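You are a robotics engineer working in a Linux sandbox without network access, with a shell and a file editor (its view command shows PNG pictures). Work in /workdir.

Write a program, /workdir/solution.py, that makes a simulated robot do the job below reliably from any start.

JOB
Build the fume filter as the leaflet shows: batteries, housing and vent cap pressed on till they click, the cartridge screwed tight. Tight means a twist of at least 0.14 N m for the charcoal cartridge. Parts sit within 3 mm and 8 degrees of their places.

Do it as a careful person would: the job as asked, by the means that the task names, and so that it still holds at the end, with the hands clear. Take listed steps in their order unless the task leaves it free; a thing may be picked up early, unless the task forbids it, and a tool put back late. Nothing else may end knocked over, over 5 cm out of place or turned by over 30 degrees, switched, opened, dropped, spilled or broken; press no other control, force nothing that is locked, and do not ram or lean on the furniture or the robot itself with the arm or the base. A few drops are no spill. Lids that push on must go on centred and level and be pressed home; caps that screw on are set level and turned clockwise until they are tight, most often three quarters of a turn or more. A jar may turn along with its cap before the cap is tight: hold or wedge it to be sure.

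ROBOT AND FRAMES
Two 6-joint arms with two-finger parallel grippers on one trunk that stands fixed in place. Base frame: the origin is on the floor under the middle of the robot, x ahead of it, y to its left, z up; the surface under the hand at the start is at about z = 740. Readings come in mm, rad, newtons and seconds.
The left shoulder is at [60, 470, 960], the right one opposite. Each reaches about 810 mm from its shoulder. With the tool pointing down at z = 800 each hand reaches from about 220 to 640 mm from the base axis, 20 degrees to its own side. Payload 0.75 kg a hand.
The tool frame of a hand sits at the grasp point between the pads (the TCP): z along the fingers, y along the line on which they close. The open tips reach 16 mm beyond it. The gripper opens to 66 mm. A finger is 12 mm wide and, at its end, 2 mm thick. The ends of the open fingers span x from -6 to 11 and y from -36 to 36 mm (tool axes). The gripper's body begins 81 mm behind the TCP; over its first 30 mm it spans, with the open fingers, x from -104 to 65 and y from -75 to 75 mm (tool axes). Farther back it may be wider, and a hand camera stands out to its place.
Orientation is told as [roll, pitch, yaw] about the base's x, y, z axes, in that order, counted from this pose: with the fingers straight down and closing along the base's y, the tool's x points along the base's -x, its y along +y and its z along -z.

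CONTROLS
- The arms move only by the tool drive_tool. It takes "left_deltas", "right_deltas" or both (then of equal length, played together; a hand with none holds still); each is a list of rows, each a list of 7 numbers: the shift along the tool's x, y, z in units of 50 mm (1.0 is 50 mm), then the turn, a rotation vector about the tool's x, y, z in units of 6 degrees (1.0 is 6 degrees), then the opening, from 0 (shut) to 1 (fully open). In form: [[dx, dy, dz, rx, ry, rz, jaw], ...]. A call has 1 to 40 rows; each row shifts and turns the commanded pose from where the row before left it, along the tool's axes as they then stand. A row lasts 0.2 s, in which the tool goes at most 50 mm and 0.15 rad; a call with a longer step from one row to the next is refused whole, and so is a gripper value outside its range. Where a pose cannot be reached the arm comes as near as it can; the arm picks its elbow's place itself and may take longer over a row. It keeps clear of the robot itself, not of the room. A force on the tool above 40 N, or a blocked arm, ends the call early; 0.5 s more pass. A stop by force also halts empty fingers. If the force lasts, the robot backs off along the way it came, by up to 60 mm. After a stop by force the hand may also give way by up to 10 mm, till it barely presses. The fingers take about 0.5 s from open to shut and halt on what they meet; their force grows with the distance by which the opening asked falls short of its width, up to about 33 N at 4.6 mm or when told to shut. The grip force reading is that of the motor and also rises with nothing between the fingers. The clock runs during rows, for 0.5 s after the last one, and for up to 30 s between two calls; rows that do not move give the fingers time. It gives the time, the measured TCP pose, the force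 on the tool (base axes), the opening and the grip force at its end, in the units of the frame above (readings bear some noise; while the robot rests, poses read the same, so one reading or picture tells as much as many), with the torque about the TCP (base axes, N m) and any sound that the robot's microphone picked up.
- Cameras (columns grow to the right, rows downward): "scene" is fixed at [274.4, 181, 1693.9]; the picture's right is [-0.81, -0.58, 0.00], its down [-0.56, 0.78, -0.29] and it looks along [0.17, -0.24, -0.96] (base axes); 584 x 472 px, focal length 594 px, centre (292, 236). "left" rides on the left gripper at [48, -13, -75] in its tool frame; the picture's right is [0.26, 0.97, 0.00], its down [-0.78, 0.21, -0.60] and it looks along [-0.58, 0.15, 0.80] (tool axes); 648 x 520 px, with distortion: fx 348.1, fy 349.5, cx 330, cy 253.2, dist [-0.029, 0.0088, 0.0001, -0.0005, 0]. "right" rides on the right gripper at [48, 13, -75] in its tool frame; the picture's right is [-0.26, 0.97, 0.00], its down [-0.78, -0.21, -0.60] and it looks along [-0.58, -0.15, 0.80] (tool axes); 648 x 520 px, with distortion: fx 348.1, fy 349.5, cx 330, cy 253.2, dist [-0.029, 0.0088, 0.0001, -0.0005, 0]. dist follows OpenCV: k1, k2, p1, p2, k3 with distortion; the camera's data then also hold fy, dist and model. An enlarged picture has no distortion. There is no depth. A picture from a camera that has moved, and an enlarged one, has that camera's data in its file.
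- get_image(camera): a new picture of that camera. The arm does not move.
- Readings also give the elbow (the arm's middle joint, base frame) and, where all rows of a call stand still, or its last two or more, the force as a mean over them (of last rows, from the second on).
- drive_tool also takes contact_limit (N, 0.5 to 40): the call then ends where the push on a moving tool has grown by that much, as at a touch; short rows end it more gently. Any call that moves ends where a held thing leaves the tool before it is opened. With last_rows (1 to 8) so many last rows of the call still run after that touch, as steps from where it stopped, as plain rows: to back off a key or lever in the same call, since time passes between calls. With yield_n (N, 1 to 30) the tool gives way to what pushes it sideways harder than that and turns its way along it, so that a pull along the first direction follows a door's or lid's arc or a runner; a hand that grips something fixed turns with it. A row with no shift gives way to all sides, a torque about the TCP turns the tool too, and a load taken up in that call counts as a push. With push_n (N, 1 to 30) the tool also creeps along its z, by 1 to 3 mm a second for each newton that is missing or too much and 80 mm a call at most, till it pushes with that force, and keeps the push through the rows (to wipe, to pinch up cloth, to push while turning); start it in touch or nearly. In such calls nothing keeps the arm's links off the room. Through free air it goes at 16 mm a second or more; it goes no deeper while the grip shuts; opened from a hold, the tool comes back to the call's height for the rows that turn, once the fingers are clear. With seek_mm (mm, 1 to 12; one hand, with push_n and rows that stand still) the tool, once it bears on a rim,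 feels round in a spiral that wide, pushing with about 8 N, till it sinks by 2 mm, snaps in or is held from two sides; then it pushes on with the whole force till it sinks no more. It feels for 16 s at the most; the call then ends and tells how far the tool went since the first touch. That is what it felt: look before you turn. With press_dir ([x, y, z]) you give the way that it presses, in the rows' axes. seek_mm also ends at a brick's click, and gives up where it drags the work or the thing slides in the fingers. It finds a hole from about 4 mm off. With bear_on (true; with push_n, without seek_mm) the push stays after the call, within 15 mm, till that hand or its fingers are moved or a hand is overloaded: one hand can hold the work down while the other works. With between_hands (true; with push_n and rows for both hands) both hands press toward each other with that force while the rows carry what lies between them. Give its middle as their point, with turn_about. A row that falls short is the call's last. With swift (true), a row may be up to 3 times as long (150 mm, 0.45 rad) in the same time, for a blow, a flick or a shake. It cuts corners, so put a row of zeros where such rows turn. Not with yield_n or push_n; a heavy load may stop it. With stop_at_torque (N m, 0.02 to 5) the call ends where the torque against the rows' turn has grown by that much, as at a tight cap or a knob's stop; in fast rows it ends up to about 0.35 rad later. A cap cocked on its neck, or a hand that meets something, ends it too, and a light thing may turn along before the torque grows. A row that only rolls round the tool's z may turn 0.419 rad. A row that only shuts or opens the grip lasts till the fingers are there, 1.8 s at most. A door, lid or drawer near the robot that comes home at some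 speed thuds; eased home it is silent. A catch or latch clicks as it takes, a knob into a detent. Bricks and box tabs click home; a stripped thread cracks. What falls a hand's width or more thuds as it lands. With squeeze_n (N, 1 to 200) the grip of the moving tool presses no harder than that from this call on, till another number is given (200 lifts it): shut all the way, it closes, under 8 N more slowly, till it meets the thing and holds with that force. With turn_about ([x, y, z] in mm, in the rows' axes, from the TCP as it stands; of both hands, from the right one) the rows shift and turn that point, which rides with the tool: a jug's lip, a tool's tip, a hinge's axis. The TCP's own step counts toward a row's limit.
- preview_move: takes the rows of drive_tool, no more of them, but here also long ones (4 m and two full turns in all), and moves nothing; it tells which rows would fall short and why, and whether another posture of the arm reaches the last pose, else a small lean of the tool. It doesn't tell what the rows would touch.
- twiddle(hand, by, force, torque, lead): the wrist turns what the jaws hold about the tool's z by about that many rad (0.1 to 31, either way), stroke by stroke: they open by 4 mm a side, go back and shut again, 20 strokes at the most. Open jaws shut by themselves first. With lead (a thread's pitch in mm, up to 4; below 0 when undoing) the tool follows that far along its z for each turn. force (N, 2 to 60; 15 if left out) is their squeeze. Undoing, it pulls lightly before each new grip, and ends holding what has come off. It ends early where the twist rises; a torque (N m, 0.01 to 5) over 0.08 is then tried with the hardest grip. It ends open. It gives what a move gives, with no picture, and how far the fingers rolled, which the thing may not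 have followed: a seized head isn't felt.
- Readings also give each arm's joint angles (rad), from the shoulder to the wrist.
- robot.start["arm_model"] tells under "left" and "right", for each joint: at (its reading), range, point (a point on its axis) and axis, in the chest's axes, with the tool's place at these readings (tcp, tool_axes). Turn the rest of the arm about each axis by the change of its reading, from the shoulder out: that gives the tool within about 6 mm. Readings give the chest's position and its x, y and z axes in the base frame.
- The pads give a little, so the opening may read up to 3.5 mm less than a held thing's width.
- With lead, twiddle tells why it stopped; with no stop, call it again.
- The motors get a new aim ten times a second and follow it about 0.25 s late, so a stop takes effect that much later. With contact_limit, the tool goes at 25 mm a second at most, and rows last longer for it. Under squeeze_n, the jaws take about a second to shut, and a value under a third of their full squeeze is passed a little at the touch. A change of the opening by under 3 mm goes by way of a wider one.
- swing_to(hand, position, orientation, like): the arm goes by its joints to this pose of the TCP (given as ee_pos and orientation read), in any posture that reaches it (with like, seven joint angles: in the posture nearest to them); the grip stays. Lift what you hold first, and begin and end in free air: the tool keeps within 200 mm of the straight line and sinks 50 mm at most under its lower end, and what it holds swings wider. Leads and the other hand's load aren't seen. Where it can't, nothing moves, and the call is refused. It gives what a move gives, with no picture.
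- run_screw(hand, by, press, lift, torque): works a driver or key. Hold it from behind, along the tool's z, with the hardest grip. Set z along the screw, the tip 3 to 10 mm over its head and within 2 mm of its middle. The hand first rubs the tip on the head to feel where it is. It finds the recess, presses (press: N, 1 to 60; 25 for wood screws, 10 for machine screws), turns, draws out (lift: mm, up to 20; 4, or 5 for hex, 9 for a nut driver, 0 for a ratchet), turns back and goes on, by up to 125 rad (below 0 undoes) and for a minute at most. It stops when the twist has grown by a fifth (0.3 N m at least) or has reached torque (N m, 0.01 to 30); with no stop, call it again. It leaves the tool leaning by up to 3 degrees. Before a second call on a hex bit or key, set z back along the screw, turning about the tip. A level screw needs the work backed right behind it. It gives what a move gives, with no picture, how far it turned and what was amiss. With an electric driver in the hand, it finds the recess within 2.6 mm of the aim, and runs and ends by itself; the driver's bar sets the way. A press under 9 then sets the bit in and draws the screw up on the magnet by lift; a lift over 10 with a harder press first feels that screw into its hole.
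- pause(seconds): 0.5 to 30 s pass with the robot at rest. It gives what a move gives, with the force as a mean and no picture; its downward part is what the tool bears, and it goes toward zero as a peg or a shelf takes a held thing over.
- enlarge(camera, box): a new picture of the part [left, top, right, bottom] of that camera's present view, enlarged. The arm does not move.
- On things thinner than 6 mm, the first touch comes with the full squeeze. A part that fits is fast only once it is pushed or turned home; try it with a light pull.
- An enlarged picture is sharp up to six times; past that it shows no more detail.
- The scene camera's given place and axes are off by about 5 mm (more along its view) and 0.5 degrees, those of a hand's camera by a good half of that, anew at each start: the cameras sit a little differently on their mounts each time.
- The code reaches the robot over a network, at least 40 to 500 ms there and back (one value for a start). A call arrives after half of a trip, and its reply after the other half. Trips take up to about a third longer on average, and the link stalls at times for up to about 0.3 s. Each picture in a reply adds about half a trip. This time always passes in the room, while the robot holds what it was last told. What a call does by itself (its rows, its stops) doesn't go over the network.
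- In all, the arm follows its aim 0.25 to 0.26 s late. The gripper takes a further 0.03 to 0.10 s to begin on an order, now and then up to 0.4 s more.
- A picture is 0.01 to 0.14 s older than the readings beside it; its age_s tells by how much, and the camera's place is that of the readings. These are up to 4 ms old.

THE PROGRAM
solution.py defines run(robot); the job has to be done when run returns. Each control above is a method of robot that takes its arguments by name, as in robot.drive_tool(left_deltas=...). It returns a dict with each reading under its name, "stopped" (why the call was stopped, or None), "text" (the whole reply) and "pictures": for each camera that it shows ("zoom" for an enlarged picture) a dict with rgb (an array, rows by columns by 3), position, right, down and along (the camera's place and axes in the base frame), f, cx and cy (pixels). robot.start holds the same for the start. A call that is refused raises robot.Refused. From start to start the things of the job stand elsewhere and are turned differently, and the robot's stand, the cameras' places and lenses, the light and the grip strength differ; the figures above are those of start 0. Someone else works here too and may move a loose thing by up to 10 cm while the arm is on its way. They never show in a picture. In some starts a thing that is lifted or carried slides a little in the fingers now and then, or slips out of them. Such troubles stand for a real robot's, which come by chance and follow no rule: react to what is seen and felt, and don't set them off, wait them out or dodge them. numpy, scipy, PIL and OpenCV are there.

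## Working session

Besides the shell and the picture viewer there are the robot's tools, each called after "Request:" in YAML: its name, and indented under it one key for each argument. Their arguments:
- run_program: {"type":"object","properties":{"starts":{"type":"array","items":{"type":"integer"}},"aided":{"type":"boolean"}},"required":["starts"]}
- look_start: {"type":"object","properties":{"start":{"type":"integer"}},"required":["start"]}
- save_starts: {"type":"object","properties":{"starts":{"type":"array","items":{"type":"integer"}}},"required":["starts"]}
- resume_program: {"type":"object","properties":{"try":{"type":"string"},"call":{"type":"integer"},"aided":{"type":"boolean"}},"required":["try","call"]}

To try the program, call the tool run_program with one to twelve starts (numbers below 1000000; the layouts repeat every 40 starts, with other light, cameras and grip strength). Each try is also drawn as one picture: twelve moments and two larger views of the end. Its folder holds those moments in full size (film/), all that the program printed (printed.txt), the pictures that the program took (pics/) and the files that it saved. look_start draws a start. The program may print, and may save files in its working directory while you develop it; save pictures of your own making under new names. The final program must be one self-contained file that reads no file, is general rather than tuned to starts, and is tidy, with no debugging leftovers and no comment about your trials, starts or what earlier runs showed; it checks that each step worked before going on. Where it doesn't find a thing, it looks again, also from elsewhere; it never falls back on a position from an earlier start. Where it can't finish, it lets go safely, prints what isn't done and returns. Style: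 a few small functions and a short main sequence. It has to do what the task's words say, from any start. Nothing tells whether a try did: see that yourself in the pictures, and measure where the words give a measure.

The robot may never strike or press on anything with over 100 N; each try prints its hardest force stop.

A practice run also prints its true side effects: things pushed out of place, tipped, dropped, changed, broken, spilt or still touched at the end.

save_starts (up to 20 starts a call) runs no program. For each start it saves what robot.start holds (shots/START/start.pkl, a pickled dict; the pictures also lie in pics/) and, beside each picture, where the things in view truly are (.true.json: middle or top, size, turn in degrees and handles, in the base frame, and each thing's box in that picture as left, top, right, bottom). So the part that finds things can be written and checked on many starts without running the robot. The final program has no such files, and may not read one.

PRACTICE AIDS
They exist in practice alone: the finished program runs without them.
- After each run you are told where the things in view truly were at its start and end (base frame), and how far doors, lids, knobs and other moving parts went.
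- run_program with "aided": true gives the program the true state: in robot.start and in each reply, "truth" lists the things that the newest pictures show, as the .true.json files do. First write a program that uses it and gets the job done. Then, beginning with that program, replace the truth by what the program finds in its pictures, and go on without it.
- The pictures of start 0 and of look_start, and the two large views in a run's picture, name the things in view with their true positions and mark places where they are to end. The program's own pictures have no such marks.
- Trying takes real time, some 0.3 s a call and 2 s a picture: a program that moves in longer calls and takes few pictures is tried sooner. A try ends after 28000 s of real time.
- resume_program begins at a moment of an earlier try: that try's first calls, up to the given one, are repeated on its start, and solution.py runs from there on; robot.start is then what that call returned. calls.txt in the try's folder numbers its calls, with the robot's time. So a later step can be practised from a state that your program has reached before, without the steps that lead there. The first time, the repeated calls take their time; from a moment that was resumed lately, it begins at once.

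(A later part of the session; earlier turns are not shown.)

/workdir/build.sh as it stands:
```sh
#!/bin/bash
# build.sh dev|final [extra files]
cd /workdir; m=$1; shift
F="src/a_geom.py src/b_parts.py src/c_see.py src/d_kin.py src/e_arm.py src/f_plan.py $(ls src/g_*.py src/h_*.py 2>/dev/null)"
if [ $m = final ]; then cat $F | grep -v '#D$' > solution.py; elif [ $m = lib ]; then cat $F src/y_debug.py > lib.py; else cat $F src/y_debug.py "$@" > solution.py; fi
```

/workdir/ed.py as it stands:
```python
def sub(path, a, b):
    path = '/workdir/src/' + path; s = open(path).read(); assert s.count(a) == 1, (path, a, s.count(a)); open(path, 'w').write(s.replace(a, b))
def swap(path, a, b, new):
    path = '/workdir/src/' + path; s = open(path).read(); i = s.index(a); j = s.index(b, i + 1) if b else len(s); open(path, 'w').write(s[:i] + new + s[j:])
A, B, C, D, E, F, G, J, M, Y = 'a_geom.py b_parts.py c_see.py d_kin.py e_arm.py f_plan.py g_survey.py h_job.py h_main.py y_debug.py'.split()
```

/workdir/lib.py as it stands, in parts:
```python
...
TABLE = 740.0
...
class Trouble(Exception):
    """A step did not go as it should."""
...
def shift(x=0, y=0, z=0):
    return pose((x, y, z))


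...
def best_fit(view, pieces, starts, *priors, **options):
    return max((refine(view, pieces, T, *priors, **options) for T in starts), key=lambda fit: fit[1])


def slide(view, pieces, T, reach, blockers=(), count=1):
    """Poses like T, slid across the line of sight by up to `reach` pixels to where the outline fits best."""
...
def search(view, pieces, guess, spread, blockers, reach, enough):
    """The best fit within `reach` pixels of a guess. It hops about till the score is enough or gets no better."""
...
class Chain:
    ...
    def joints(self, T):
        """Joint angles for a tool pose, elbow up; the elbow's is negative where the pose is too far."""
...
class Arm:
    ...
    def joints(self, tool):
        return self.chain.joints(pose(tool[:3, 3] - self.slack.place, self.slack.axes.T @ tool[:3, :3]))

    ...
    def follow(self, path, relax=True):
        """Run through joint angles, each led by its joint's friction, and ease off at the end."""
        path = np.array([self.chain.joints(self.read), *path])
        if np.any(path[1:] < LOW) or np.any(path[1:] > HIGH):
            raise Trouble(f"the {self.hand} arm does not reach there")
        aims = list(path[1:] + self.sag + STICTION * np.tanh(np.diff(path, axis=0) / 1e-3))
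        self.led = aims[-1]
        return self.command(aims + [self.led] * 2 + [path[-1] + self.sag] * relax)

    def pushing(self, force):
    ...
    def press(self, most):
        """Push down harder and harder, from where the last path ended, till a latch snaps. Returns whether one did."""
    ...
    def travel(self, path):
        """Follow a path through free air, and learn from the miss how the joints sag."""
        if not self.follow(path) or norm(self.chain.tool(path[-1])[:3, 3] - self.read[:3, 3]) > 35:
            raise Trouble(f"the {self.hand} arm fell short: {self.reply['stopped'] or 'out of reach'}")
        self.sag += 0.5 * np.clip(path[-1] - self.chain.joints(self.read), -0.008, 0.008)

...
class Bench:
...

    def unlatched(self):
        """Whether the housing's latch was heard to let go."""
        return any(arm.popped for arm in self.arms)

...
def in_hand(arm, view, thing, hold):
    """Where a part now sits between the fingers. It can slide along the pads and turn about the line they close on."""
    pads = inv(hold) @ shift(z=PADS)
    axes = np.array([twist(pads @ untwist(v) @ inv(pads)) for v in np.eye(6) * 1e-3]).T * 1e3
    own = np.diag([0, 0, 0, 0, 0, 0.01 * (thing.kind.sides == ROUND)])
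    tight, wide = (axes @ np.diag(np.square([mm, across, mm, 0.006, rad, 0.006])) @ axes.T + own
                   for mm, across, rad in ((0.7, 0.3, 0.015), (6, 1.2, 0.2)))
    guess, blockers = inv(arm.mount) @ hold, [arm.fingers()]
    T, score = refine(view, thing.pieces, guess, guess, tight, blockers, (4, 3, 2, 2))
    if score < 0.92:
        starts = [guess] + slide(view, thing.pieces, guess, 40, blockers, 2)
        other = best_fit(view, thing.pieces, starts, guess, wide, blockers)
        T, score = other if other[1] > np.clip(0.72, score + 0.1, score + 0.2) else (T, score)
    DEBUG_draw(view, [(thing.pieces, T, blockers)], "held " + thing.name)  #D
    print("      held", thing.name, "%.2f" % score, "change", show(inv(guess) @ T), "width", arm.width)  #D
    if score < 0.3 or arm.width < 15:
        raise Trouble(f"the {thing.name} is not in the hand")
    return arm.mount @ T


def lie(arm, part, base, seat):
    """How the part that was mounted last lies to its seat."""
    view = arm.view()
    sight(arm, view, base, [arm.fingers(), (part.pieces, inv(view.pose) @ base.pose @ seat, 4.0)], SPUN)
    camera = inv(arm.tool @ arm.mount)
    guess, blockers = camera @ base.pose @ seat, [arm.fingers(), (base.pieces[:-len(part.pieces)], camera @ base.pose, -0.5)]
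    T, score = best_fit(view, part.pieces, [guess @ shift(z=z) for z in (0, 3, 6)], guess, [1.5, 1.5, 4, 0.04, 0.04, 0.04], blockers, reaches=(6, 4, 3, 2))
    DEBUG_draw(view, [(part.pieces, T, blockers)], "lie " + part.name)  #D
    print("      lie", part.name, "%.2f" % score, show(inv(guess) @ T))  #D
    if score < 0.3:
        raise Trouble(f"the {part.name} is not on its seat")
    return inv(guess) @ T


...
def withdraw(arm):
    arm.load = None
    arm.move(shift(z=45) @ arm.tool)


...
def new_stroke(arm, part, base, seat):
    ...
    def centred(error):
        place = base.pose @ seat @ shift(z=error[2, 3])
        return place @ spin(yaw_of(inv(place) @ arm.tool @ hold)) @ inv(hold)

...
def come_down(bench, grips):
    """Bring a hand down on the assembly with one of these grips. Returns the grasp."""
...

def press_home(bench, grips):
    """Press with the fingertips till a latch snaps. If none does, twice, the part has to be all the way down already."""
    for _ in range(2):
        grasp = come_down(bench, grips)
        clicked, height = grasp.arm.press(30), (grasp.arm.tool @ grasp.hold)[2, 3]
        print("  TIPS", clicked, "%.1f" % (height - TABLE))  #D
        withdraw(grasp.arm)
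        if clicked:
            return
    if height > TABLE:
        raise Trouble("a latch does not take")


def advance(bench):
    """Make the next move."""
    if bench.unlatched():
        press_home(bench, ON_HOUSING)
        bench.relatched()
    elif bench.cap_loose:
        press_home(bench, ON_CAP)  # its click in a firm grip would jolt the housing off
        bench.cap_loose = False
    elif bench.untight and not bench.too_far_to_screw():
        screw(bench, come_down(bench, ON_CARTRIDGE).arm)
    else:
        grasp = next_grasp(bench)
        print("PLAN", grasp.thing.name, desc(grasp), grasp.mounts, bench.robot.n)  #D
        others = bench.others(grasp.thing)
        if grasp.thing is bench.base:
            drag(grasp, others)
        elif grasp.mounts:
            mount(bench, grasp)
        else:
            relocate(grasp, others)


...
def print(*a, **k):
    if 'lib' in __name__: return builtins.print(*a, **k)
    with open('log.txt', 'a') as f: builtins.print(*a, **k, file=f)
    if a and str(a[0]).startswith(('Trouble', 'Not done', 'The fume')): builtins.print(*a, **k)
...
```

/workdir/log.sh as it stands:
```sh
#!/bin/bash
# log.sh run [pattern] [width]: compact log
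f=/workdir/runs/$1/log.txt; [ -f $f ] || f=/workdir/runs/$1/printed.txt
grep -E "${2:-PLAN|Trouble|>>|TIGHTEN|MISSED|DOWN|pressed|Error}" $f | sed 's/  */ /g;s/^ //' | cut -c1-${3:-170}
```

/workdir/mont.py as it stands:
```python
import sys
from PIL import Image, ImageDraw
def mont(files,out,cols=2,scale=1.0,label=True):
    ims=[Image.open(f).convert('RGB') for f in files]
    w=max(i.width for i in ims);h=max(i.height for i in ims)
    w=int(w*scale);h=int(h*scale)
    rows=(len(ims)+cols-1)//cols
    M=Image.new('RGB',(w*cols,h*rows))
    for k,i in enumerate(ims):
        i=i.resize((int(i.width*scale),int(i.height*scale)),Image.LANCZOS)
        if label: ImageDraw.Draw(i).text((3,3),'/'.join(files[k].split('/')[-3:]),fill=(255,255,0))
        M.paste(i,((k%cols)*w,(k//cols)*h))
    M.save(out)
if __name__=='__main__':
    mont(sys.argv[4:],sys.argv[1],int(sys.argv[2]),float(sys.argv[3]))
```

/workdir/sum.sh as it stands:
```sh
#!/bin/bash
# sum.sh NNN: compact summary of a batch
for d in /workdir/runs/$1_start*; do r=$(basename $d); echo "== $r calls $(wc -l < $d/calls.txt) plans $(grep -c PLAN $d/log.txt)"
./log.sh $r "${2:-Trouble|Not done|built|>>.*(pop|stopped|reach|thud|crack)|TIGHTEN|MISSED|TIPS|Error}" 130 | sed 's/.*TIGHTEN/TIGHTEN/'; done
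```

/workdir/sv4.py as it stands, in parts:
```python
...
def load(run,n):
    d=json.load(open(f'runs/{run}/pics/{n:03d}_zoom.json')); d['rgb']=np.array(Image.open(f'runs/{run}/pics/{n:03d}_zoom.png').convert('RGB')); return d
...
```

View /workdir/m.png

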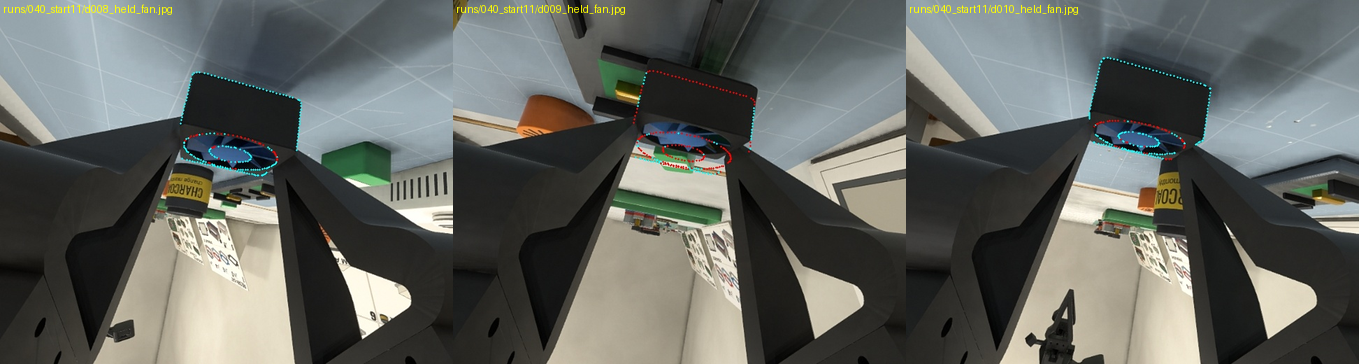

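```bash
cd /workdir && python - <<'E'
from ed import *
sub(J,'''        starts = [guess] + slide(view, thing.pieces, guess, 40, blockers, 2)
        other = best_fit(view, thing.pieces, starts, guess, wide, blockers)
''','''        other = search(view, thing.pieces, guess, wide, blockers, 40, 0.62)
''')
sub(J,'''    T, score = best_fit(view, part.pieces, [guess @ shift(z=z) for z in (0, 3, 6)], guess, [1.5, 1.5, 4, 0.04, 0.04, 0.04], blockers, reaches=(6, 4, 3, 2))
''','''    starts = [guess @ shift(z=z) for z in (0, 3, 6)]
    starts += [slid for start in starts for slid in slide(view, part.pieces, start, 24, blockers)]
    T, score = best_fit(view, part.pieces, starts, guess, [2, 2, 4, 0.04, 0.04, 0.04], blockers, reaches=(6, 4, 3, 2))
''')
sub(J,"place = base.pose @ seat @ shift(z=error[2, 3])","place = base.pose @ seat @ shift(*error[:3, 3])")
swap(M,"def press_home","def advance",'''def press_home(bench, grips):
    """Press with the fingertips till a latch snaps. If none does, twice, the part has to be all the way down already."""
    snaps = bench.snaps()
    for _ in range(2):
        grasp = come_down(bench, grips)
        if bench.snaps() == snaps:
            grasp.arm.press(30)
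        height = (grasp.arm.tool @ grasp.hold)[2, 3]
        print("  TIPS", bench.snaps() > snaps, "%.1f" % (height - TABLE))  #D
        withdraw(grasp.arm)
        if bench.snaps() > snaps:
            return
    if height > TABLE + 1.5:
        raise Trouble("a latch does not take")


''')
sub(F,'''    def unlatched(self):''','''    def snaps(self):
        return sum(arm.snaps for arm in self.arms)

    def unlatched(self):''')
sub(E,'''        self.sag += 0.5 * np.clip(path[-1]''','''        DEBUG_travel(self, path)  #D
        self.sag += 0.5 * np.clip(path[-1]''')
sub(E,'''        self.led = aims[-1]
''','''        self.led = aims[-1]
        self.dbg = path  #D
''')
open('/workdir/src/'+Y,'a').write('''
def DEBUG_travel(arm, path):
    with open('travel.pkl', 'ab') as f: pickle.dump((arm.hand, arm.dbg, arm.led, arm.sag.copy(), arm.chain.joints(arm.read), arm.load is not None), f)
''')
E
./build.sh dev
```

```text
(no output)
```

Request:
run_program:
  starts: [15,42,44,46,47,49,50,52]
  aided: true

```text
start 15: the program ran to its end; ended at 762 s after 379 calls; force stops 0; side effects: none; picture: runs/041_start15/film.png
truly, at the start (base frame, mm): filter chassis middle [488.0, 9.0, 750.0], turned -11.0 degrees; filter fan middle [378.0, 201.0, 750.0], turned 72.0 degrees; dust filter middle [360.0, 119.0, 750.0], turned 96.0 degrees; battery pack middle [294.0, 18.0, 751.0], turned -110.0 degrees; battery pack middle [350.0, -66.0, 751.0], turned 118.0 degrees; filter housing middle [504.0, 230.0, 760.0], turned 40.0 degrees; charcoal cartridge middle [526.0, -139.0, 768.0], turned -71.0 degrees; vent cap middle [509.0, 107.0, 752.0], turned -114.0 degrees; locating cone middle [338.0, 387.0, 748.0], turned 90.0 degrees; pouring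 gate middle [430.0, 403.0, 749.0], turned -70.0 degrees; locating cone middle [350.0, 441.0, 748.0], turned 90.0 degrees
truly, at the end (base frame, mm): filter chassis middle [418.0, 42.0, 750.0], turned -39.0 degrees; filter housing middle [418.0, 42.0, 771.0], turned -38.0 degrees; charcoal cartridge middle [418.0, 42.0, 812.0], turned -131.0 degrees; vent cap middle [418.0, 42.0, 846.0], turned -129.0 degrees; locating cone middle [338.0, 495.0, 748.0], turned 90.0 degrees; locating cone middle [350.0, 441.0, 748.0], turned 90.0 degrees; locating cone middle [338.0, 387.0, 748.0], turned 90.0 degrees; printed tram middle [438.0, 475.0, 751.0], turned -98.0 degrees; pouring gate middle [430.0, 403.0, 749.0], turned -70.0 degrees; scrap tray middle [496.0, -505.0, 753.0], turned 0.0 degrees; parting bed middle [533.0, 455.0, 751.0], turned -87.0 degrees; vat wall middle [436.0, -805.0, 780.0], turned -90.0 degrees; seal frame middle [436.0, -805.0, 762.0], turned -90.0 degrees; new film middle [436.0, -805.0, 753.0], turned -90.0 degrees; vat foot middle [436.0, -805.0, 765.0], turned -90.0 degrees
Trouble: the vent cap is not where it was
The fume filter is built.

start 42: the program ran to its end; ended at 641 s after 376 calls; force stops 0; side effects: none; picture: runs/041_start42/film.png
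truly, at the start (base frame, mm): filter chassis middle [470.0, -115.0, 750.0], turned 111.0 degrees; filter fan middle [342.0, 196.0, 750.0], turned -172.0 degrees; dust filter middle [327.0, 71.0, 750.0], turned 11.0 degrees; battery pack middle [318.0, -186.0, 751.0], turned -155.0 degrees; battery pack middle [406.0, 10.0, 751.0], turned 100.0 degrees; filter housing middle [555.0, 84.0, 760.0], turned -116.0 degrees; charcoal cartridge middle [325.0, -80.0, 768.0], turned -126.0 degrees; vent cap middle [577.0, -229.0, 752.0], turned 79.0 degrees; locating cone middle [338.0, 287.0, 748.0], turned 90.0 degrees; pouring gate middle [430.0, 303.0, 749.0], turned -70.0 degrees; locating cone middle [350.0, 341.0, 748.0], turned 90.0 degrees; printed tram middle [438.0, 375.0, 751.0], turned -98.0 degrees; locating cone middle [338.0, 395.0, 748.0], turned 90.0 degrees; filter leaflet middle [736.0, -49.0, 873.0], turned -92.0 degrees; parting bed middle [533.0, 355.0, 751.0], turned -87.0 degrees
truly, at the end (base frame, mm): filter chassis middle [468.0, -117.0, 750.0], turned 105.0 degrees; filter fan middle [468.0, -117.0, 761.0], turned 105.0 degrees; battery pack middle [480.0, -161.0, 762.0], turned -74.0 degrees; battery pack middle [457.0, -74.0, 762.0], turned 105.0 degrees; filter housing middle [468.0, -117.0, 771.0], turned -75.0 degrees; charcoal cartridge middle [468.0, -117.0, 812.0], turned -131.0 degrees; vent cap middle [468.0, -117.0, 846.0], turned 106.0 degrees; locating cone middle [338.0, 395.0, 748.0], turned 90.0 degrees; locating cone middle [350.0, 341.0, 748.0], turned 90.0 degrees; locating cone middle [338.0, 287.0, 748.0], turned 90.0 degrees; printed tram middle [438.0, 375.0, 751.0], turned -98.0 degrees; pouring gate middle [430.0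, 303.0, 749.0], turned -70.0 degrees; scrap tray middle [496.0, -605.0, 753.0], turned 0.0 degrees; parting bed middle [533.0, 355.0, 751.0], turned -87.0 degrees
The fume filter is built.

start 44: the program ran to its end; ended at 576 s after 341 calls; force stops 0; side effects: none; picture: runs/041_start44/film.png
truly, at the start (base frame, mm): filter chassis middle [377.0, 46.0, 750.0], turned -154.0 degrees; filter fan middle [567.0, 38.0, 750.0], turned 86.0 degrees; dust filter middle [294.0, 237.0, 750.0], turned 32.0 degrees; battery pack middle [508.0, 8.0, 751.0], turned 20.0 degrees; battery pack middle [549.0, -145.0, 751.0], turned 35.0 degrees; filter housing middle [472.0, 201.0, 760.0], turned -121.0 degrees; charcoal cartridge middle [323.0, -84.0, 768.0], turned 163.0 degrees; vent cap middle [479.0, -130.0, 752.0], turned 14.0 degrees; locating cone middle [338.0, 337.0, 748.0], turned 90.0 degrees; locating cone middle [350.0, 391.0, 748.0], turned 90.0 degrees
truly, at the end (base frame, mm): filter chassis middle [376.0, 45.0, 750.0], turned -154.0 degrees; filter housing middle [376.0, 45.0, 771.0], turned 26.0 degrees; charcoal cartridge middle [376.0, 45.0, 812.0], turned 165.0 degrees; vent cap middle [376.0, 45.0, 846.0], turned 26.0 degrees; locating cone middle [338.0, 445.0, 748.0], turned 90.0 degrees; locating cone middle [350.0, 391.0, 748.0], turned 90.0 degrees; locating cone middle [338.0, 337.0, 748.0], turned 90.0 degrees; printed tram middle [438.0, 425.0, 751.0], turned -98.0 degrees; pouring gate middle [430.0, 353.0, 749.0], turned -70.0 degrees; scrap tray middle [496.0, -555.0, 753.0], turned 0.0 degrees; parting bed middle [533.0, 405.0, 751.0], turned -87.0 degrees; long mould wall middle [411.0, 805.0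, 773.0], turned -90.0 degrees; slotted block middle [388.0, 805.0, 749.0], turned -90.0 degrees; long mould wall middle [457.0, 805.0, 773.0], turned -90.0 degrees
The fume filter is built.

start 46: the program ran to its end; ended at 776 s after 416 calls; force stops 0; side effects: none; picture: runs/041_start46/film.png
truly, at the start (base frame, mm): filter chassis middle [389.0, 25.0, 750.0], turned 3.0 degrees; filter fan middle [525.0, 80.0, 750.0], turned 37.0 degrees; dust filter middle [374.0, 204.0, 750.0], turned -128.0 degrees; battery pack middle [450.0, -179.0, 751.0], turned 152.0 degrees; battery pack middle [531.0, -21.0, 751.0], turned 67.0 degrees; filter housing middle [549.0, 215.0, 760.0], turned -111.0 degrees; charcoal cartridge middle [339.0, -145.0, 768.0], turned 31.0 degrees; vent cap middle [443.0, -103.0, 752.0], turned -98.0 degrees; locating cone middle [338.0, 337.0, 748.0], turned 90.0 degrees; pouring gate middle [430.0, 353.0, 749.0], turned -70.0 degrees; locating cone middle [350.0, 391.0, 748.0], turned 90.0 degrees; printed tram middle [438.0, 425.0, 751.0], turned -98.0 degrees; locating cone middle [338.0, 445.0, 748.0], turned 90.0 degrees; parting bed middle [533.0, 405.0, 751.0], turned -87.0 degrees; filter leaflet middle [757.0, 45.0, 873.0], turned -83.0 degrees
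truly, at the end (base frame, mm): filter chassis middle [387.0, 28.0, 750.0], turned -49.0 degrees; filter housing middle [387.0, 28.0, 771.0], turned -49.0 degrees; charcoal cartridge middle [387.0, 28.0, 812.0], turned -21.0 degrees; vent cap middle [387.0, 28.0, 847.0], turned -96.0 degrees; locating cone middle [338.0, 445.0, 748.0], turned 90.0 degrees; locating cone middle [350.0, 391.0, 748.0], turned 90.0 degrees; locating cone middle [338.0, 337.0, 748.0], turned 90.0 degrees; printed tram middle [438.0, 425.0, 751.0], turned -98.0 degrees; pouring gate middle [430.0, 353.0, 749.0], turned -70.0 degrees; scrap tray middle [496.0, -555.0, 753.0], turned 0.0 degrees; parting bed middle [533.0, 405.0, 751.0], turned -87.0 degrees; thumb nut middle [436.0, -765.0, 794.0], turned -90.0 degrees; long mould wall middle [411.0, 805.0, 773.0], turned -90.0 degrees; slotted block middle [388.0, 805.0, 749.0], turned -90.0 degrees; long mould wall middle [457.0, 805.0, 773.0], turned -90.0 degrees
Trouble: the fan does not stay in its seat
Trouble: the chassis is not where it was
The fume filter is built.

start 47: the program ran to its end; ended at 697 s after 382 calls; force stops 0; side effects: none; picture: runs/041_start47/film.png
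truly, at the start (base frame, mm): filter chassis middle [430.0, -38.0, 750.0], turned 106.0 degrees; filter fan middle [443.0, -212.0, 750.0], turned 40.0 degrees; dust filter middle [463.0, 168.0, 750.0], turned -141.0 degrees; battery pack middle [537.0, -207.0, 751.0], turned 29.0 degrees; battery pack middle [319.0, -96.0, 751.0], turned -125.0 degrees; filter housing middle [583.0, 105.0, 760.0], turned 41.0 degrees; charcoal cartridge middle [551.0, -13.0, 768.0], turned 31.0 degrees; vent cap middle [564.0, -123.0, 752.0], turned 21.0 degrees; locating cone middle [388.0, 237.0, 748.0], turned 90.0 degrees; locating cone middle [400.0, 291.0, 748.0], turned 90.0 degrees; pouring gate middle [480.0, 253.0, 749.0], turned -70.0 degrees; locating cone middle [388.0, 345.0, 748.0], turned 90.0 degrees; printed tram middle [488.0, 325.0, 751.0], turned -98.0 degrees; parting bed middle [583.0, 305.0, 751.0], turned -87.0 degrees
truly, at the end (base frame, mm): filter chassis middle [401.0, -70.0, 750.0], turned 105.0 degrees; dust filter middle [402.0, -70.0, 843.0], turned -127.0 degrees; filter housing middle [401.0, -70.0, 771.0], turned 105.0 degrees; charcoal cartridge middle [401.0, -70.0, 812.0], turned 21.0 degrees; vent cap middle [401.0, -70.0, 846.0], turned 60.0 degrees; locating cone middle [388.0, 345.0, 748.0], turned 90.0 degrees; locating cone middle [400.0, 291.0, 748.0], turned 90.0 degrees; scrap tray middle [546.0, -655.0, 753.0], turned 0.0 degrees; printed tram middle [488.0, 325.0, 751.0], turned -98.0 degrees; locating cone middle [388.0, 237.0, 748.0], turned 90.0 degrees
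The fume filter is built.

start 49: the program ran to its end; ended at 372 s after 196 calls; force stops 0; side effects: none; picture: runs/041_start49/film.png
truly, at the start (base frame, mm): filter chassis middle [341.0, 7.0, 750.0], turned -2.0 degrees; filter fan middle [492.0, 234.0, 750.0], turned -162.0 degrees; dust filter middle [399.0, 208.0, 750.0], turned -4.0 degrees; battery pack middle [539.0, -87.0, 751.0], turned 111.0 degrees; battery pack middle [461.0, -114.0, 751.0], turned 88.0 degrees; filter housing middle [499.0, 62.0, 760.0], turned 65.0 degrees; charcoal cartridge middle [341.0, -166.0, 768.0], turned 64.0 degrees; vent cap middle [528.0, -245.0, 752.0], turned -54.0 degrees; locating cone middle [338.0, 287.0, 748.0], turned 90.0 degrees; pouring gate middle [430.0, 303.0, 749.0], turned -70.0 degrees; locating cone middle [350.0, 341.0, 748.0], turned 90.0 degrees; locating cone middle [338.0, 395.0, 748.0], turned 90.0 degrees; printed tram middle [438.0, 375.0, 751.0], turned -98.0 degrees; parting bed middle [533.0, 355.0, 751.0], turned -87.0 degrees
truly, at the end (base frame, mm): filter chassis middle [341.0, 7.0, 750.0], turned -2.0 degrees; filter fan middle [341.0, 7.0, 761.0], turned 87.0 degrees; dust filter middle [399.0, 208.0, 750.0], turned -4.0 degrees; battery pack middle [296.0, 9.0, 762.0], turned 178.0 degrees; battery pack middle [386.0, 5.0, 762.0], turned -3.0 degrees; filter housing middle [339.0, 132.0, 760.0], turned 175.0 degrees; charcoal cartridge middle [341.0, -166.0, 768.0], turned 64.0 degrees; vent cap middle [528.0, -245.0, 752.0], turned -54.0 degrees; locating cone middle [338.0, 287.0, 748.0], turned 90.0 degrees; pouring gate middle [430.0, 303.0, 749.0], turned -70.0 degrees; locating cone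 middle [350.0, 341.0, 748.0], turned 90.0 degrees; scrap tray middle [496.0, -605.0, 753.0], turned 0.0 degrees; printed tram middle [438.0, 375.0, 751.0], turned -98.0 degrees; locating cone middle [338.0, 395.0, 748.0], turned 90.0 degrees; parting bed middle [533.0, 355.0, 751.0], turned -87.0 degrees; filter leaflet middle [751.0, 71.0, 873.0], turned -91.0 degrees
Trouble: the left arm does not reach there
Trouble: the left arm does not reach there
Trouble: the left arm does not reach there
Trouble: the left arm does not reach there
Trouble: the left arm does not reach there
Trouble: the left arm does not reach there
Trouble: the left arm does not reach there
Trouble: the left arm does not reach there
Trouble: the left arm does not reach there
Trouble: the left arm does not reach there
Trouble: the left arm does not reach there
Trouble: the left arm does not reach there
Trouble: the left arm does not reach there
Trouble: the left arm does not reach there
Not done: mounting the housing; mounting the cartridge; mounting the dust filter; mounting the vent cap

start 50: the program ran to its end; ended at 1200 s after 491 calls; force stops 0; side effects: none; picture: runs/041_start50/film.png
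truly, at the start (base frame, mm): filter chassis middle [511.0, 4.0, 750.0], turned -176.0 degrees; filter fan middle [384.0, 4.0, 750.0], turned -75.0 degrees; dust filter middle [462.0, 146.0, 750.0], turned -171.0 degrees; battery pack middle [626.0, -241.0, 751.0], turned -68.0 degrees; battery pack middle [480.0, -107.0, 751.0], turned 134.0 degrees; filter housing middle [583.0, 199.0, 760.0], turned 42.0 degrees; charcoal cartridge middle [301.0, -51.0, 768.0], turned 81.0 degrees; vent cap middle [559.0, -101.0, 752.0], turned -62.0 degrees; locating cone middle [388.0, 287.0, 748.0], turned 90.0 degrees; locating cone middle [400.0, 341.0, 748.0], turned 90.0 degrees; pouring gate middle [480.0, 303.0, 749.0], turned -70.0 degrees; locating cone middle [388.0, 395.0, 748.0], turned 90.0 degrees; parting bed middle [583.0, 355.0, 751.0], turned -87.0 degrees
truly, at the end (base frame, mm): filter chassis middle [432.0, 65.0, 750.0], turned 177.0 degrees; filter housing middle [432.0, 65.0, 771.0], turned -3.0 degrees; charcoal cartridge middle [432.0, 65.0, 812.0], turned 100.0 degrees; vent cap middle [432.0, 65.0, 846.0], turned -26.0 degrees; scrap tray middle [546.0, -605.0, 753.0], turned 0.0 degrees; thumb nut middle [486.0, -815.0, 794.0], turned -90.0 degrees
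Trouble: the left arm does not reach there
The fume filter is built.

start 52: the program ran to its end; ended at 715 s after 411 calls; force stops 0; side effects: none; picture: runs/041_start52/film.png
truly, at the start (base frame, mm): filter chassis middle [495.0, -88.0, 750.0], turned -163.0 degrees; filter fan middle [441.0, 157.0, 750.0], turned 101.0 degrees; dust filter middle [295.0, 66.0, 750.0], turned -106.0 degrees; battery pack middle [356.0, -127.0, 751.0], turned -15.0 degrees; battery pack middle [534.0, 14.0, 751.0], turned 9.0 degrees; filter housing middle [575.0, 154.0, 760.0], turned 85.0 degrees; charcoal cartridge middle [370.0, 95.0, 768.0], turned 71.0 degrees; vent cap middle [303.0, -201.0, 752.0], turned -83.0 degrees; locating cone middle [338.0, 287.0, 748.0], turned 90.0 degrees; pouring gate middle [430.0, 303.0, 749.0], turned -70.0 degrees; locating cone middle [350.0, 341.0, 748.0], turned 90.0 degrees; locating cone middle [338.0, 395.0, 748.0], turned 90.0 degrees; printed tram middle [438.0, 375.0, 751.0], turned -98.0 degrees; parting bed middle [533.0, 355.0, 751.0], turned -87.0 degrees
truly, at the end (base frame, mm): filter chassis middle [476.0, -145.0, 750.0], turned -167.0 degrees; filter housing middle [476.0, -145.0, 771.0], turned 13.0 degrees; charcoal cartridge middle [476.0, -145.0, 812.0], turned 24.0 degrees; vent cap middle [476.0, -145.0, 846.0], turned -99.0 degrees; locating cone middle [338.0, 395.0, 748.0], turned 90.0 degrees; locating cone middle [350.0, 341.0, 748.0], turned 90.0 degrees; printed tram middle [438.0, 375.0, 751.0], turned -98.0 degrees; locating cone middle [338.0, 287.0, 748.0], turned 90.0 degrees; pouring gate middle [430.0, 303.0, 749.0], turned -70.0 degrees; scrap tray middle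 [496.0, -605.0, 753.0], turned 0.0 degrees; parting bed middle [533.0, 355.0, 751.0], turned -87.0 degrees
The fume filter is built.
```

```bash
cd /workdir; ./sum.sh 041 "Trouble: the [^l]|Not done|>>.*(pop|stopped|thud|crack)|TIGHTEN|MISSED|TIPS|Error"; echo; grep -vE "found|TRUTH" runs/041_start49/log.txt | sed 's/  */ /g;s/^ //' | cut -c1-170 | awk '/PLAN housing/{p=1} p' | head -40
```

```text
== 041_start15 calls 379 plans 10
MISSED
TIGHTEN ['0.39', '0.40'] [-5.2, 2.0, 13.1] 47.6
#119Trouble: the vent cap is not where it was
TIPS True -1.6
== 041_start42 calls 376 plans 9
MISSED
TIGHTEN ['0.64', '0.73'] [3.5, 2.0, 10.1] 48.5
TIPS True -1.0
== 041_start44 calls 341 plans 8
TIGHTEN ['0.51', '0.53'] [0.0, 0.2, 8.0] 48.7
TIPS True -1.6
== 041_start46 calls 416 plans 9
Trouble: the fan does not stay in its seat
#105Trouble: the chassis is not where it was
TIGHTEN ['0.43', '0.50'] [5.3, -7.5, 12.5] 48.4
TIPS True 0.3
== 041_start47 calls 382 plans 10
TIGHTEN ['0.38', '0.44'] [-1.6, -2.8, 7.0] 48.0
TIPS True -1.4
== 041_start49 calls 196 plans 5
MISSED
MISSED
Not done: mounting the housing; mounting the cartridge; mounting the dust filter; mounting the vent cap
== 041_start50 calls 491 plans 12
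MISSED
MISSED
MISSED
MISSED
MISSED
TIGHTEN ['0.65', '0.67'] [-2.2, 1.8, 8.8] 48.9
TIPS True -1.7
== 041_start52 calls 411 plans 11
TIGHTEN ['0.54', '0.57'] [5.5, 2.4, 12.4] 48.4
TIPS True -1.9

PLAN housing 3.0L16/56(0.8,1.3) True 112
#43 sight chassis 0.68 moved [-1.6 -1.2 0.0 | 0.0 0.0 -8.1] slack [3.4 5.3 -0.7 | -1.0 2.4 -4.3]
#44 sight chassis 0.65 moved [0.7 -0.1 0.0 | 0.0 0.0 0.0] slack [3.4 5.3 -0.9 | -0.9 1.9 -4.0]
#45 sight chassis 0.66 moved [-0.0 0.1 0.0 | 0.0 0.0 0.0] slack [3.4 5.3 -0.9 | -0.9 1.8 -4.1]
#46 sight housing 0.95 moved [0.7 -0.4 0.0 | 0.0 0.0 0.0] slack [2.4 4.5 1.6 | -0.9 2.4 3.1]
#47 sight housing 0.94 moved [-0.1 -0.3 0.0 | 0.0 0.0 0.0] slack [2.4 4.5 0.5 | -0.8 2.4 3.2]
reach housing 37 [-0.6 -0.5 -5.5 | -0.5 0.2 0.4]
#48 sight housing 0.92 moved [0.3 0.4 0.0 | 0.0 0.0 0.0] slack [2.4 4.5 1.8 | -0.6 2.5 3.3]
reach housing 0 [-0.1 0.3 -0.2 | -0.4 0.1 0.1]
gripped 55.2 30.8
#49 held housing 0.87 change [-0.2 0.2 0.0 | 0.3 -0.0 -0.1] width 55.2
vantage [20.5 79.7 -20.8 | 0.6 -0.3 0.0]
#50 held housing 0.73 change [-0.1 0.1 -0.1 | 0.1 0.1 0.1] width 55.2
#51 sight chassis 0.74 moved [-4.4 -1.4 0.0 | 0.0 0.0 0.0] slack [10.2 6.2 -2.4 | -1.2 1.4 -3.4]
check [-12.5 -3.4 1.2 | 0.2 0.5 -0.6]
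#52 held housing 0.81 change [0.9 -0.1 0.1 | -0.1 -2.6 0.1] width 55.2
line_up [2.3 -1.3 18.7 | -0.4 -2.9 0.1]
#53 held housing 0.79 change [1.3 0.0 0.0 | -0.0 -3.5 0.1] width 55.2
line_up [1.9 -0.4 17.3 | -0.4 -3.8 -0.1]
#54 held housing 0.84 change [0.8 -0.0 0.1 | -0.2 -4.2 0.1] width 55.2
line_up [0.7 -1.0 16.4 | -0.3 -4.3 0.3]
#55 held housing 0.80 change [1.2 -0.1 0.1 | -0.2 -5.9 -0.0] width 55.2
line_up [0.4 -0.6 14.5 | -0.1 -5.9 -0.1]
#56 held housing 0.79 change [1.7 -0.1 0.1 | -0.2 -6.6 0.1] width 55.2
line_up [0.7 -0.2 13.3 | -0.0 -6.5 0.2]
#57 held housing 0.74 change [1.4 -0.1 0.1 | -0.2 -5.5 0.0] width 55.2
line_up [0.7 0.4 13.6 | -0.0 -5.4 0.2]
#58 held housing 0.56 change [-0.1 0.0 -0.6 | -0.1 -2.0 0.3] width 55.2
line_up [0.9 1.2 13.4 | 0.1 -2.0 0.5]
#59 held housing 0.47 change [-0.1 -0.0 -0.1 | -0.0 -1.3 -0.0] width 55.2
DOWN housing [1.8 0.5 9.9 | -0.2 -1.2 1.3] [-9.6, 15.6, 17.0]
PULL 11.800000000000068 [3.0, -3.9, -2.0]
MISSED
#60 held housing 0.61 change [0.7 0.1 0.7 | 0.6 -0.4 -0.0] width 55.2
line_up [3.6 -1.5 16.8 | -0.1 -0.6 -0.2]
#61 held housing 0.62 change [0.3 0.1 0.1 | 0.2 -0.3 -0.1] width 55.2
line_up [2.7 -1.0 16.9 | -0.3 -0.8 -0.1]
#62 held housing 0.61 change [0.3 -0.0 0.1 | -0.0 -0.7 -0.1] width 55.2
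line_up [1.1 -0.9 17.4 | -0.3 -0.8 -0.2]
#63 held housing 0.63 change [0.3 -0.0 0.1 | -0.1 -0.8 -0.1] width 55.2
```

```bash
cd /workdir && grep -vE "found" runs/041_start50/log.txt | sed 's/  */ /g;s/^ //' | cut -c1-170 | grep -B10 -A6 "Trouble"; grep PLAN runs/041_start50/log.txt
```

```text
PLAN fan 5.3L8/40(1.1,1.3)[382,24>315,0] False 6
#1 sight fan 0.90 moved [-3.8 -9.8 0.0 | 0.0 0.0 0.0] slack [2.0 15.6 1.4 | 0.2 2.5 1.8]
#2 sight fan 0.93 moved [1.1 -0.3 0.0 | 0.0 0.0 0.0] slack [2.0 15.6 0.3 | 0.2 2.4 2.0]
reach fan 18 [0.3 0.3 0.0 | -0.0 -0.3 0.2]
#3 sight fan 0.89 moved [0.2 0.4 0.0 | 0.0 0.0 0.0] slack [2.0 15.6 1.9 | 0.3 2.4 2.0]
reach fan 0 [0.1 -1.9 0.2 | 0.3 -0.0 0.1]
gripped 39.1 24.0
#4 held fan 0.84 change [0.1 0.1 -0.1 | -0.0 0.1 -0.1] width 39.1
#5 held fan 0.70 change [4.5 -0.2 3.5 | 0.1 -23.5 0.0] width 39.1
set down [2.3 3.0 1.0 | 0.4 -0.4 -0.3] [-7.6, 17.7, 3.7]
Trouble: the left arm does not reach there
TRUTH 25 chas 511,4,0 y-176; fan 317,-10,7 y-180 TILT4; dust 462,146,0 y-171; batt 626,-241,0 y-68; batt 480,-107,0 y134; hous 583,199,0 y42; cart 306,-67,0 y81; vent 559
#6 held fan 0.76 change [4.7 -0.1 3.3 | 0.0 -23.5 -0.0] width 39.1
set down [2.7 3.3 1.9 | 0.7 -0.6 0.1] [-4.2, 8.7, 5.0]
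TRUTH 37 chas 511,4,0 y-176; fan 319,86,0 y-178; dust 462,146,0 y-171; batt 626,-241,0 y-68; batt 480,-107,0 y134; hous 583,199,0 y42; cart 306,-67,0 y81; vent 559,-101,0
PLAN chassis 7.2L32/47(0.9,1.6)[508,22>433,82] False 40
#7 sight chassis 0.71 moved [1.4 -1.8 0.0 | 0.0 0.0 -0.0] slack [-0.2 18.3 1.0 | -0.6 3.2 0.8]
PLAN fan 5.3L8/40(1.1,1.3)[382,24>315,0] False 6
PLAN chassis 7.2L32/47(0.9,1.6)[508,22>433,82] False 40
PLAN fan 0.8L8/40(1.7,1.2) True 59
PLAN battery 6.2R16/26(1.3,1.2)[477,-84>315,50] False 91
PLAN battery 1.4L16/40(1.6,1.1) True 118
PLAN battery 5.8R24/26(1.2,1.4)[620,-215>315,50] False 154
PLAN battery 0.8L8/40(1.4,1.3) True 179
PLAN housing 2.2L16/56(0.9,1.3) True 212
PLAN cartridge 4.5L16/50(1.1,2.1)[309,-52>340,200] False 284
PLAN cartridge 0.8L0/50(1.9,1.1) True 311
PLAN dust filter 0.4L8/34(1.5,1.2) True 425
PLAN vent cap 2.5R32/50(1.3,1.1) True 450
```

```bash
cd /workdir && grep -vE "found|TRUTH" runs/041_start49/log.txt | sed 's/  */ /g;s/^ //' | cut -c1-170 | awk '/#64 /{p=1} p' | grep -v "held housing" | head -30; python mont.py m.png 2 1.0 runs/041_start49/d045*.jpg runs/041_start49/d051*.jpg; python - <<'E'
import pickle,numpy as np
np.set_printoptions(precision=2,suppress=True)
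f=open('runs/041_start49/travel.pkl','rb');R=[]
try:
    while 1:R.append(pickle.load(f))
except EOFError: pass
for r in R[-6:]: print(r[0],r[1][0],r[4],r[5])
E
```

```text
line_up [0.7 -0.9 16.9 | -0.5 -1.0 0.1]
line_up [0.6 -1.0 16.5 | -0.0 -1.0 0.2]
line_up [0.7 -1.3 16.7 | -0.2 -1.0 0.1]
DOWN housing [2.7 -4.2 16.3 | -0.2 -1.2 0.4] [-7.2, 13.7, 24.5]
PULL 9.399999999999977 [-5.8, 9.2, -1.0]
MISSED
line_up [-1.4 -2.7 16.3 | -0.5 -0.7 0.1]
line_up [-1.3 -2.6 16.0 | -0.3 -0.6 0.1]
line_up [-1.2 -2.7 15.8 | -0.3 -0.4 0.2]
line_up [-1.1 -2.4 15.7 | -0.2 -0.4 0.0]
line_up [-0.9 -2.3 15.7 | -0.3 -0.5 -0.1]
line_up [0.3 -1.4 13.7 | -0.2 -2.4 -0.1]
Trouble: the left arm does not reach there
Trouble: the left arm does not reach there
Trouble: the left arm does not reach there
Trouble: the left arm does not reach there
Trouble: the left arm does not reach there
Trouble: the left arm does not reach there
Trouble: the left arm does not reach there
Trouble: the left arm does not reach there
Trouble: the left arm does not reach there
Trouble: the left arm does not reach there
Trouble: the left arm does not reach there
Trouble: the left arm does not reach there
Trouble: the left arm does not reach there
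Trouble: the left arm does not reach there
Not done: mounting the housing; mounting the cartridge; mounting the dust filter; mounting the vent cap
left [0.95 1.17 0.54 0.27 1.69 0.8 ] [0.94 1.19 0.51 0.27 1.72 0.8 ] True
left [0.94 1.19 0.51 0.27 1.72 0.8 ] [0.94 1.2  0.5  0.28 1.72 0.8 ] True
left [0.94 1.2  0.5  0.28 1.72 0.8 ] [0.94 1.21 0.48 0.27 1.73 0.8 ] True
left [0.94 1.21 0.48 0.27 1.73 0.8 ] [0.94 1.21 0.45 0.27 1.78 0.81] True
left [0.94 1.22 0.44 0.27 1.78 0.81] [0.93 1.22 0.41 0.26 1.83 0.82] True
left [0.93 1.22 0.4  0.26 1.83 0.82] [0.93 1.22 0.34 0.26 1.9  0.84] True
```

View /workdir/m.png

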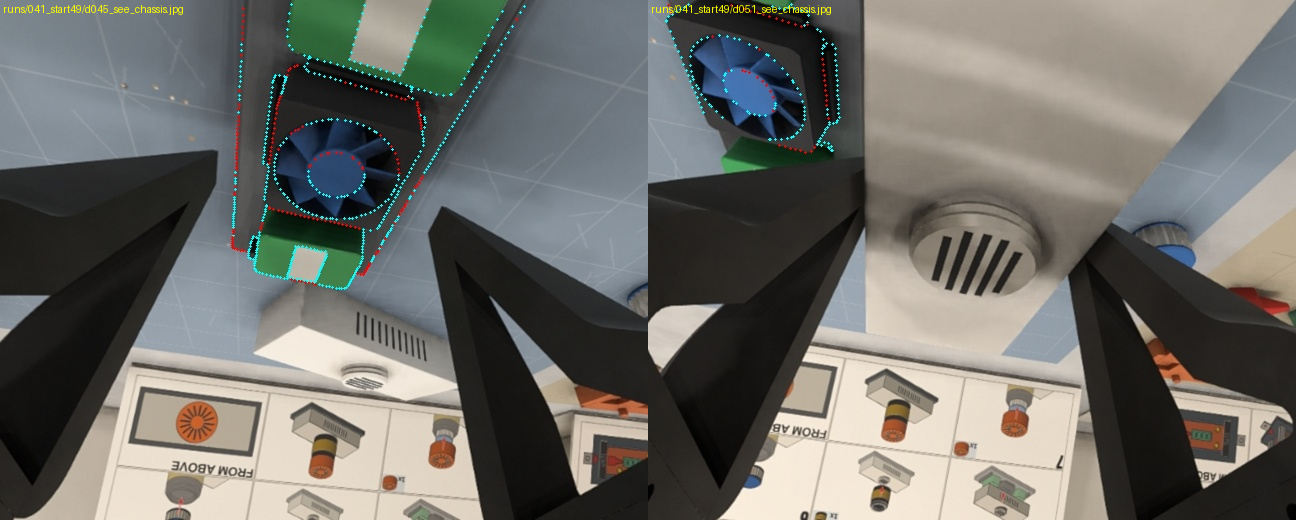

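View /workdir/runs/041_start49/film.png

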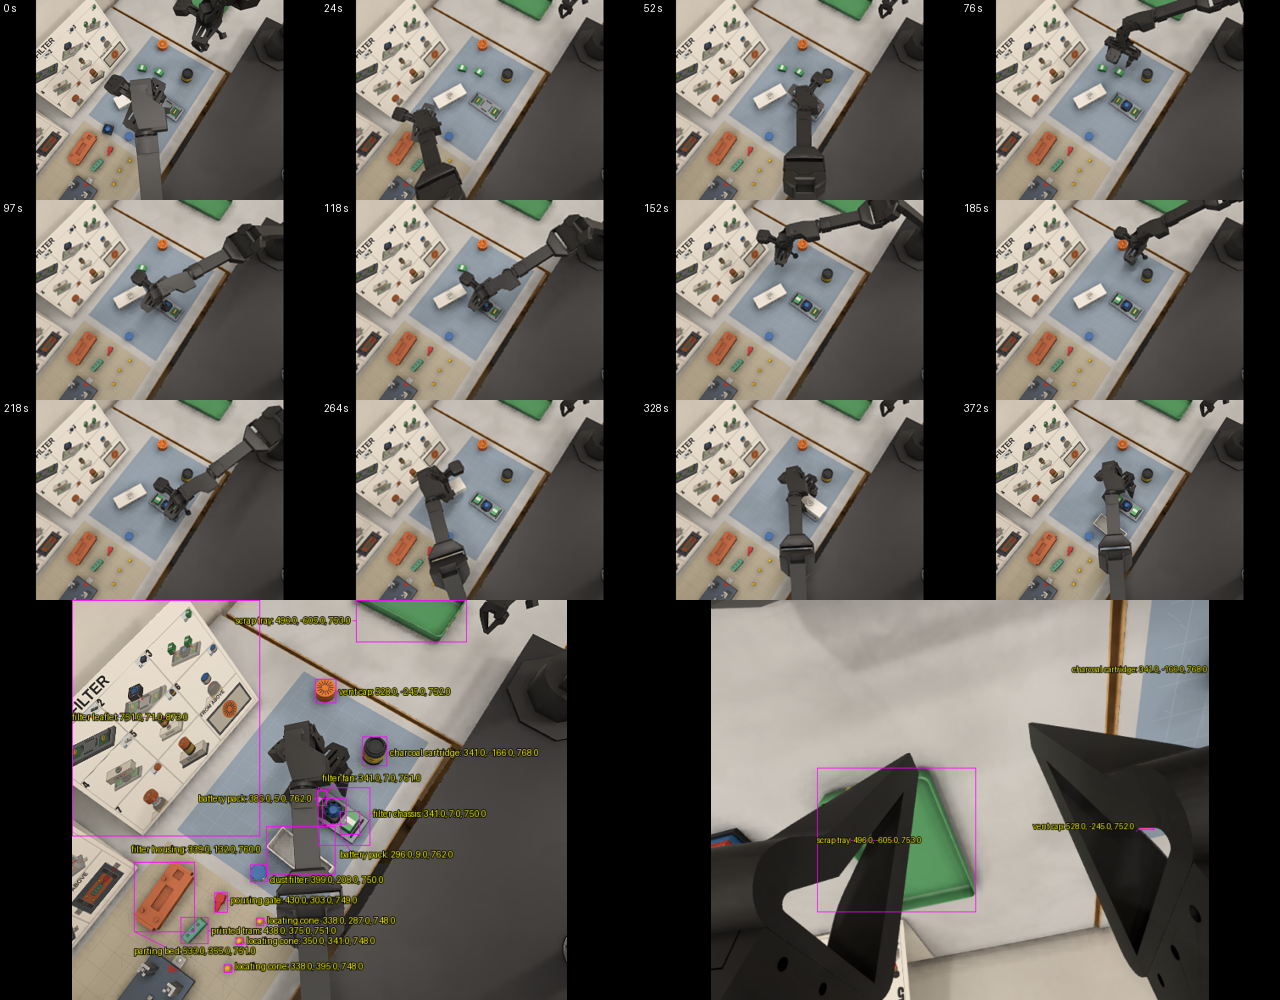

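```bash
cd /workdir && tail -12 runs/041_start49/calls.txt; ls runs/041_start49 | tail -30 | tr '\n' ' '; grep -c . runs/041_start49/log.txt; tail -22 runs/041_start49/log.txt | cut -c1-200 | uniq -c
```

```text
185 350.5 s drive_tool
186 350.8 s enlarge
187 352.1 s get_image
188 355.9 s drive_tool
189 357.8 s drive_tool
190 358.1 s enlarge
191 359.4 s get_image
192 363.3 s drive_tool
193 365.9 s drive_tool
194 368.5 s drive_tool
195 370.2 s drive_tool
196 371.8 s drive_tool
e059.pkl e060.pkl e061.pkl e062.pkl e063.pkl e064.pkl e065.pkl e066.pkl e067.pkl e068.pkl e069.pkl e070.pkl e071.pkl e072.pkl e073.pkl film film.png log.txt pics printed.txt solution.py travel.pkl z003.jpg z034.jpg z064.jpg z085.jpg z112.jpg z182.jpg z186.jpg z190.jpg 198
      1   #72      held housing 0.72 change [0.1 -0.0 0.0 | -0.0 -0.3 0.0] width 55.2
      1     line_up [-0.9 -2.3 15.7 | -0.3 -0.5 -0.1]
      1   #73      held housing 0.71 change [0.5 -0.1 0.0 | -0.2 -2.0 0.1] width 55.2
      1     line_up [0.3 -1.4 13.7 | -0.2 -2.4 -0.1]
      1 Trouble: the left arm does not reach there
      1 TRUTH 182 chas 341,7,0 y-2; fan 341,7,11 y87; dust 399,208,0 y-4; batt 296,9,11 y178; batt 386,5,11 y-3; hous 332,7,35 y175 TILT3; cart 341,-166,0 y64; vent 528,-245,0 y-54;
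      1 Trouble: the left arm does not reach there
      1 TRUTH 186 chas 341,7,0 y-2; fan 341,7,11 y87; dust 399,208,0 y-4; batt 296,9,11 y178; batt 386,5,11 y-3; hous 334,11,46 y174 TILT4; cart 341,-166,0 y64; vent 528,-245,0 y-54;
      2 Trouble: the left arm does not reach there
      1 TRUTH 190 chas 341,7,0 y-2; fan 341,7,11 y87; dust 399,208,0 y-4; batt 296,9,11 y178; batt 386,5,11 y-3; hous 335,13,61 y174 TILT4; cart 341,-166,0 y64; vent 528,-245,0 y-54;
     10 Trouble: the left arm does not reach there
      1 Not done: mounting the housing; mounting the cartridge; mounting the dust filter; mounting the vent cap
```

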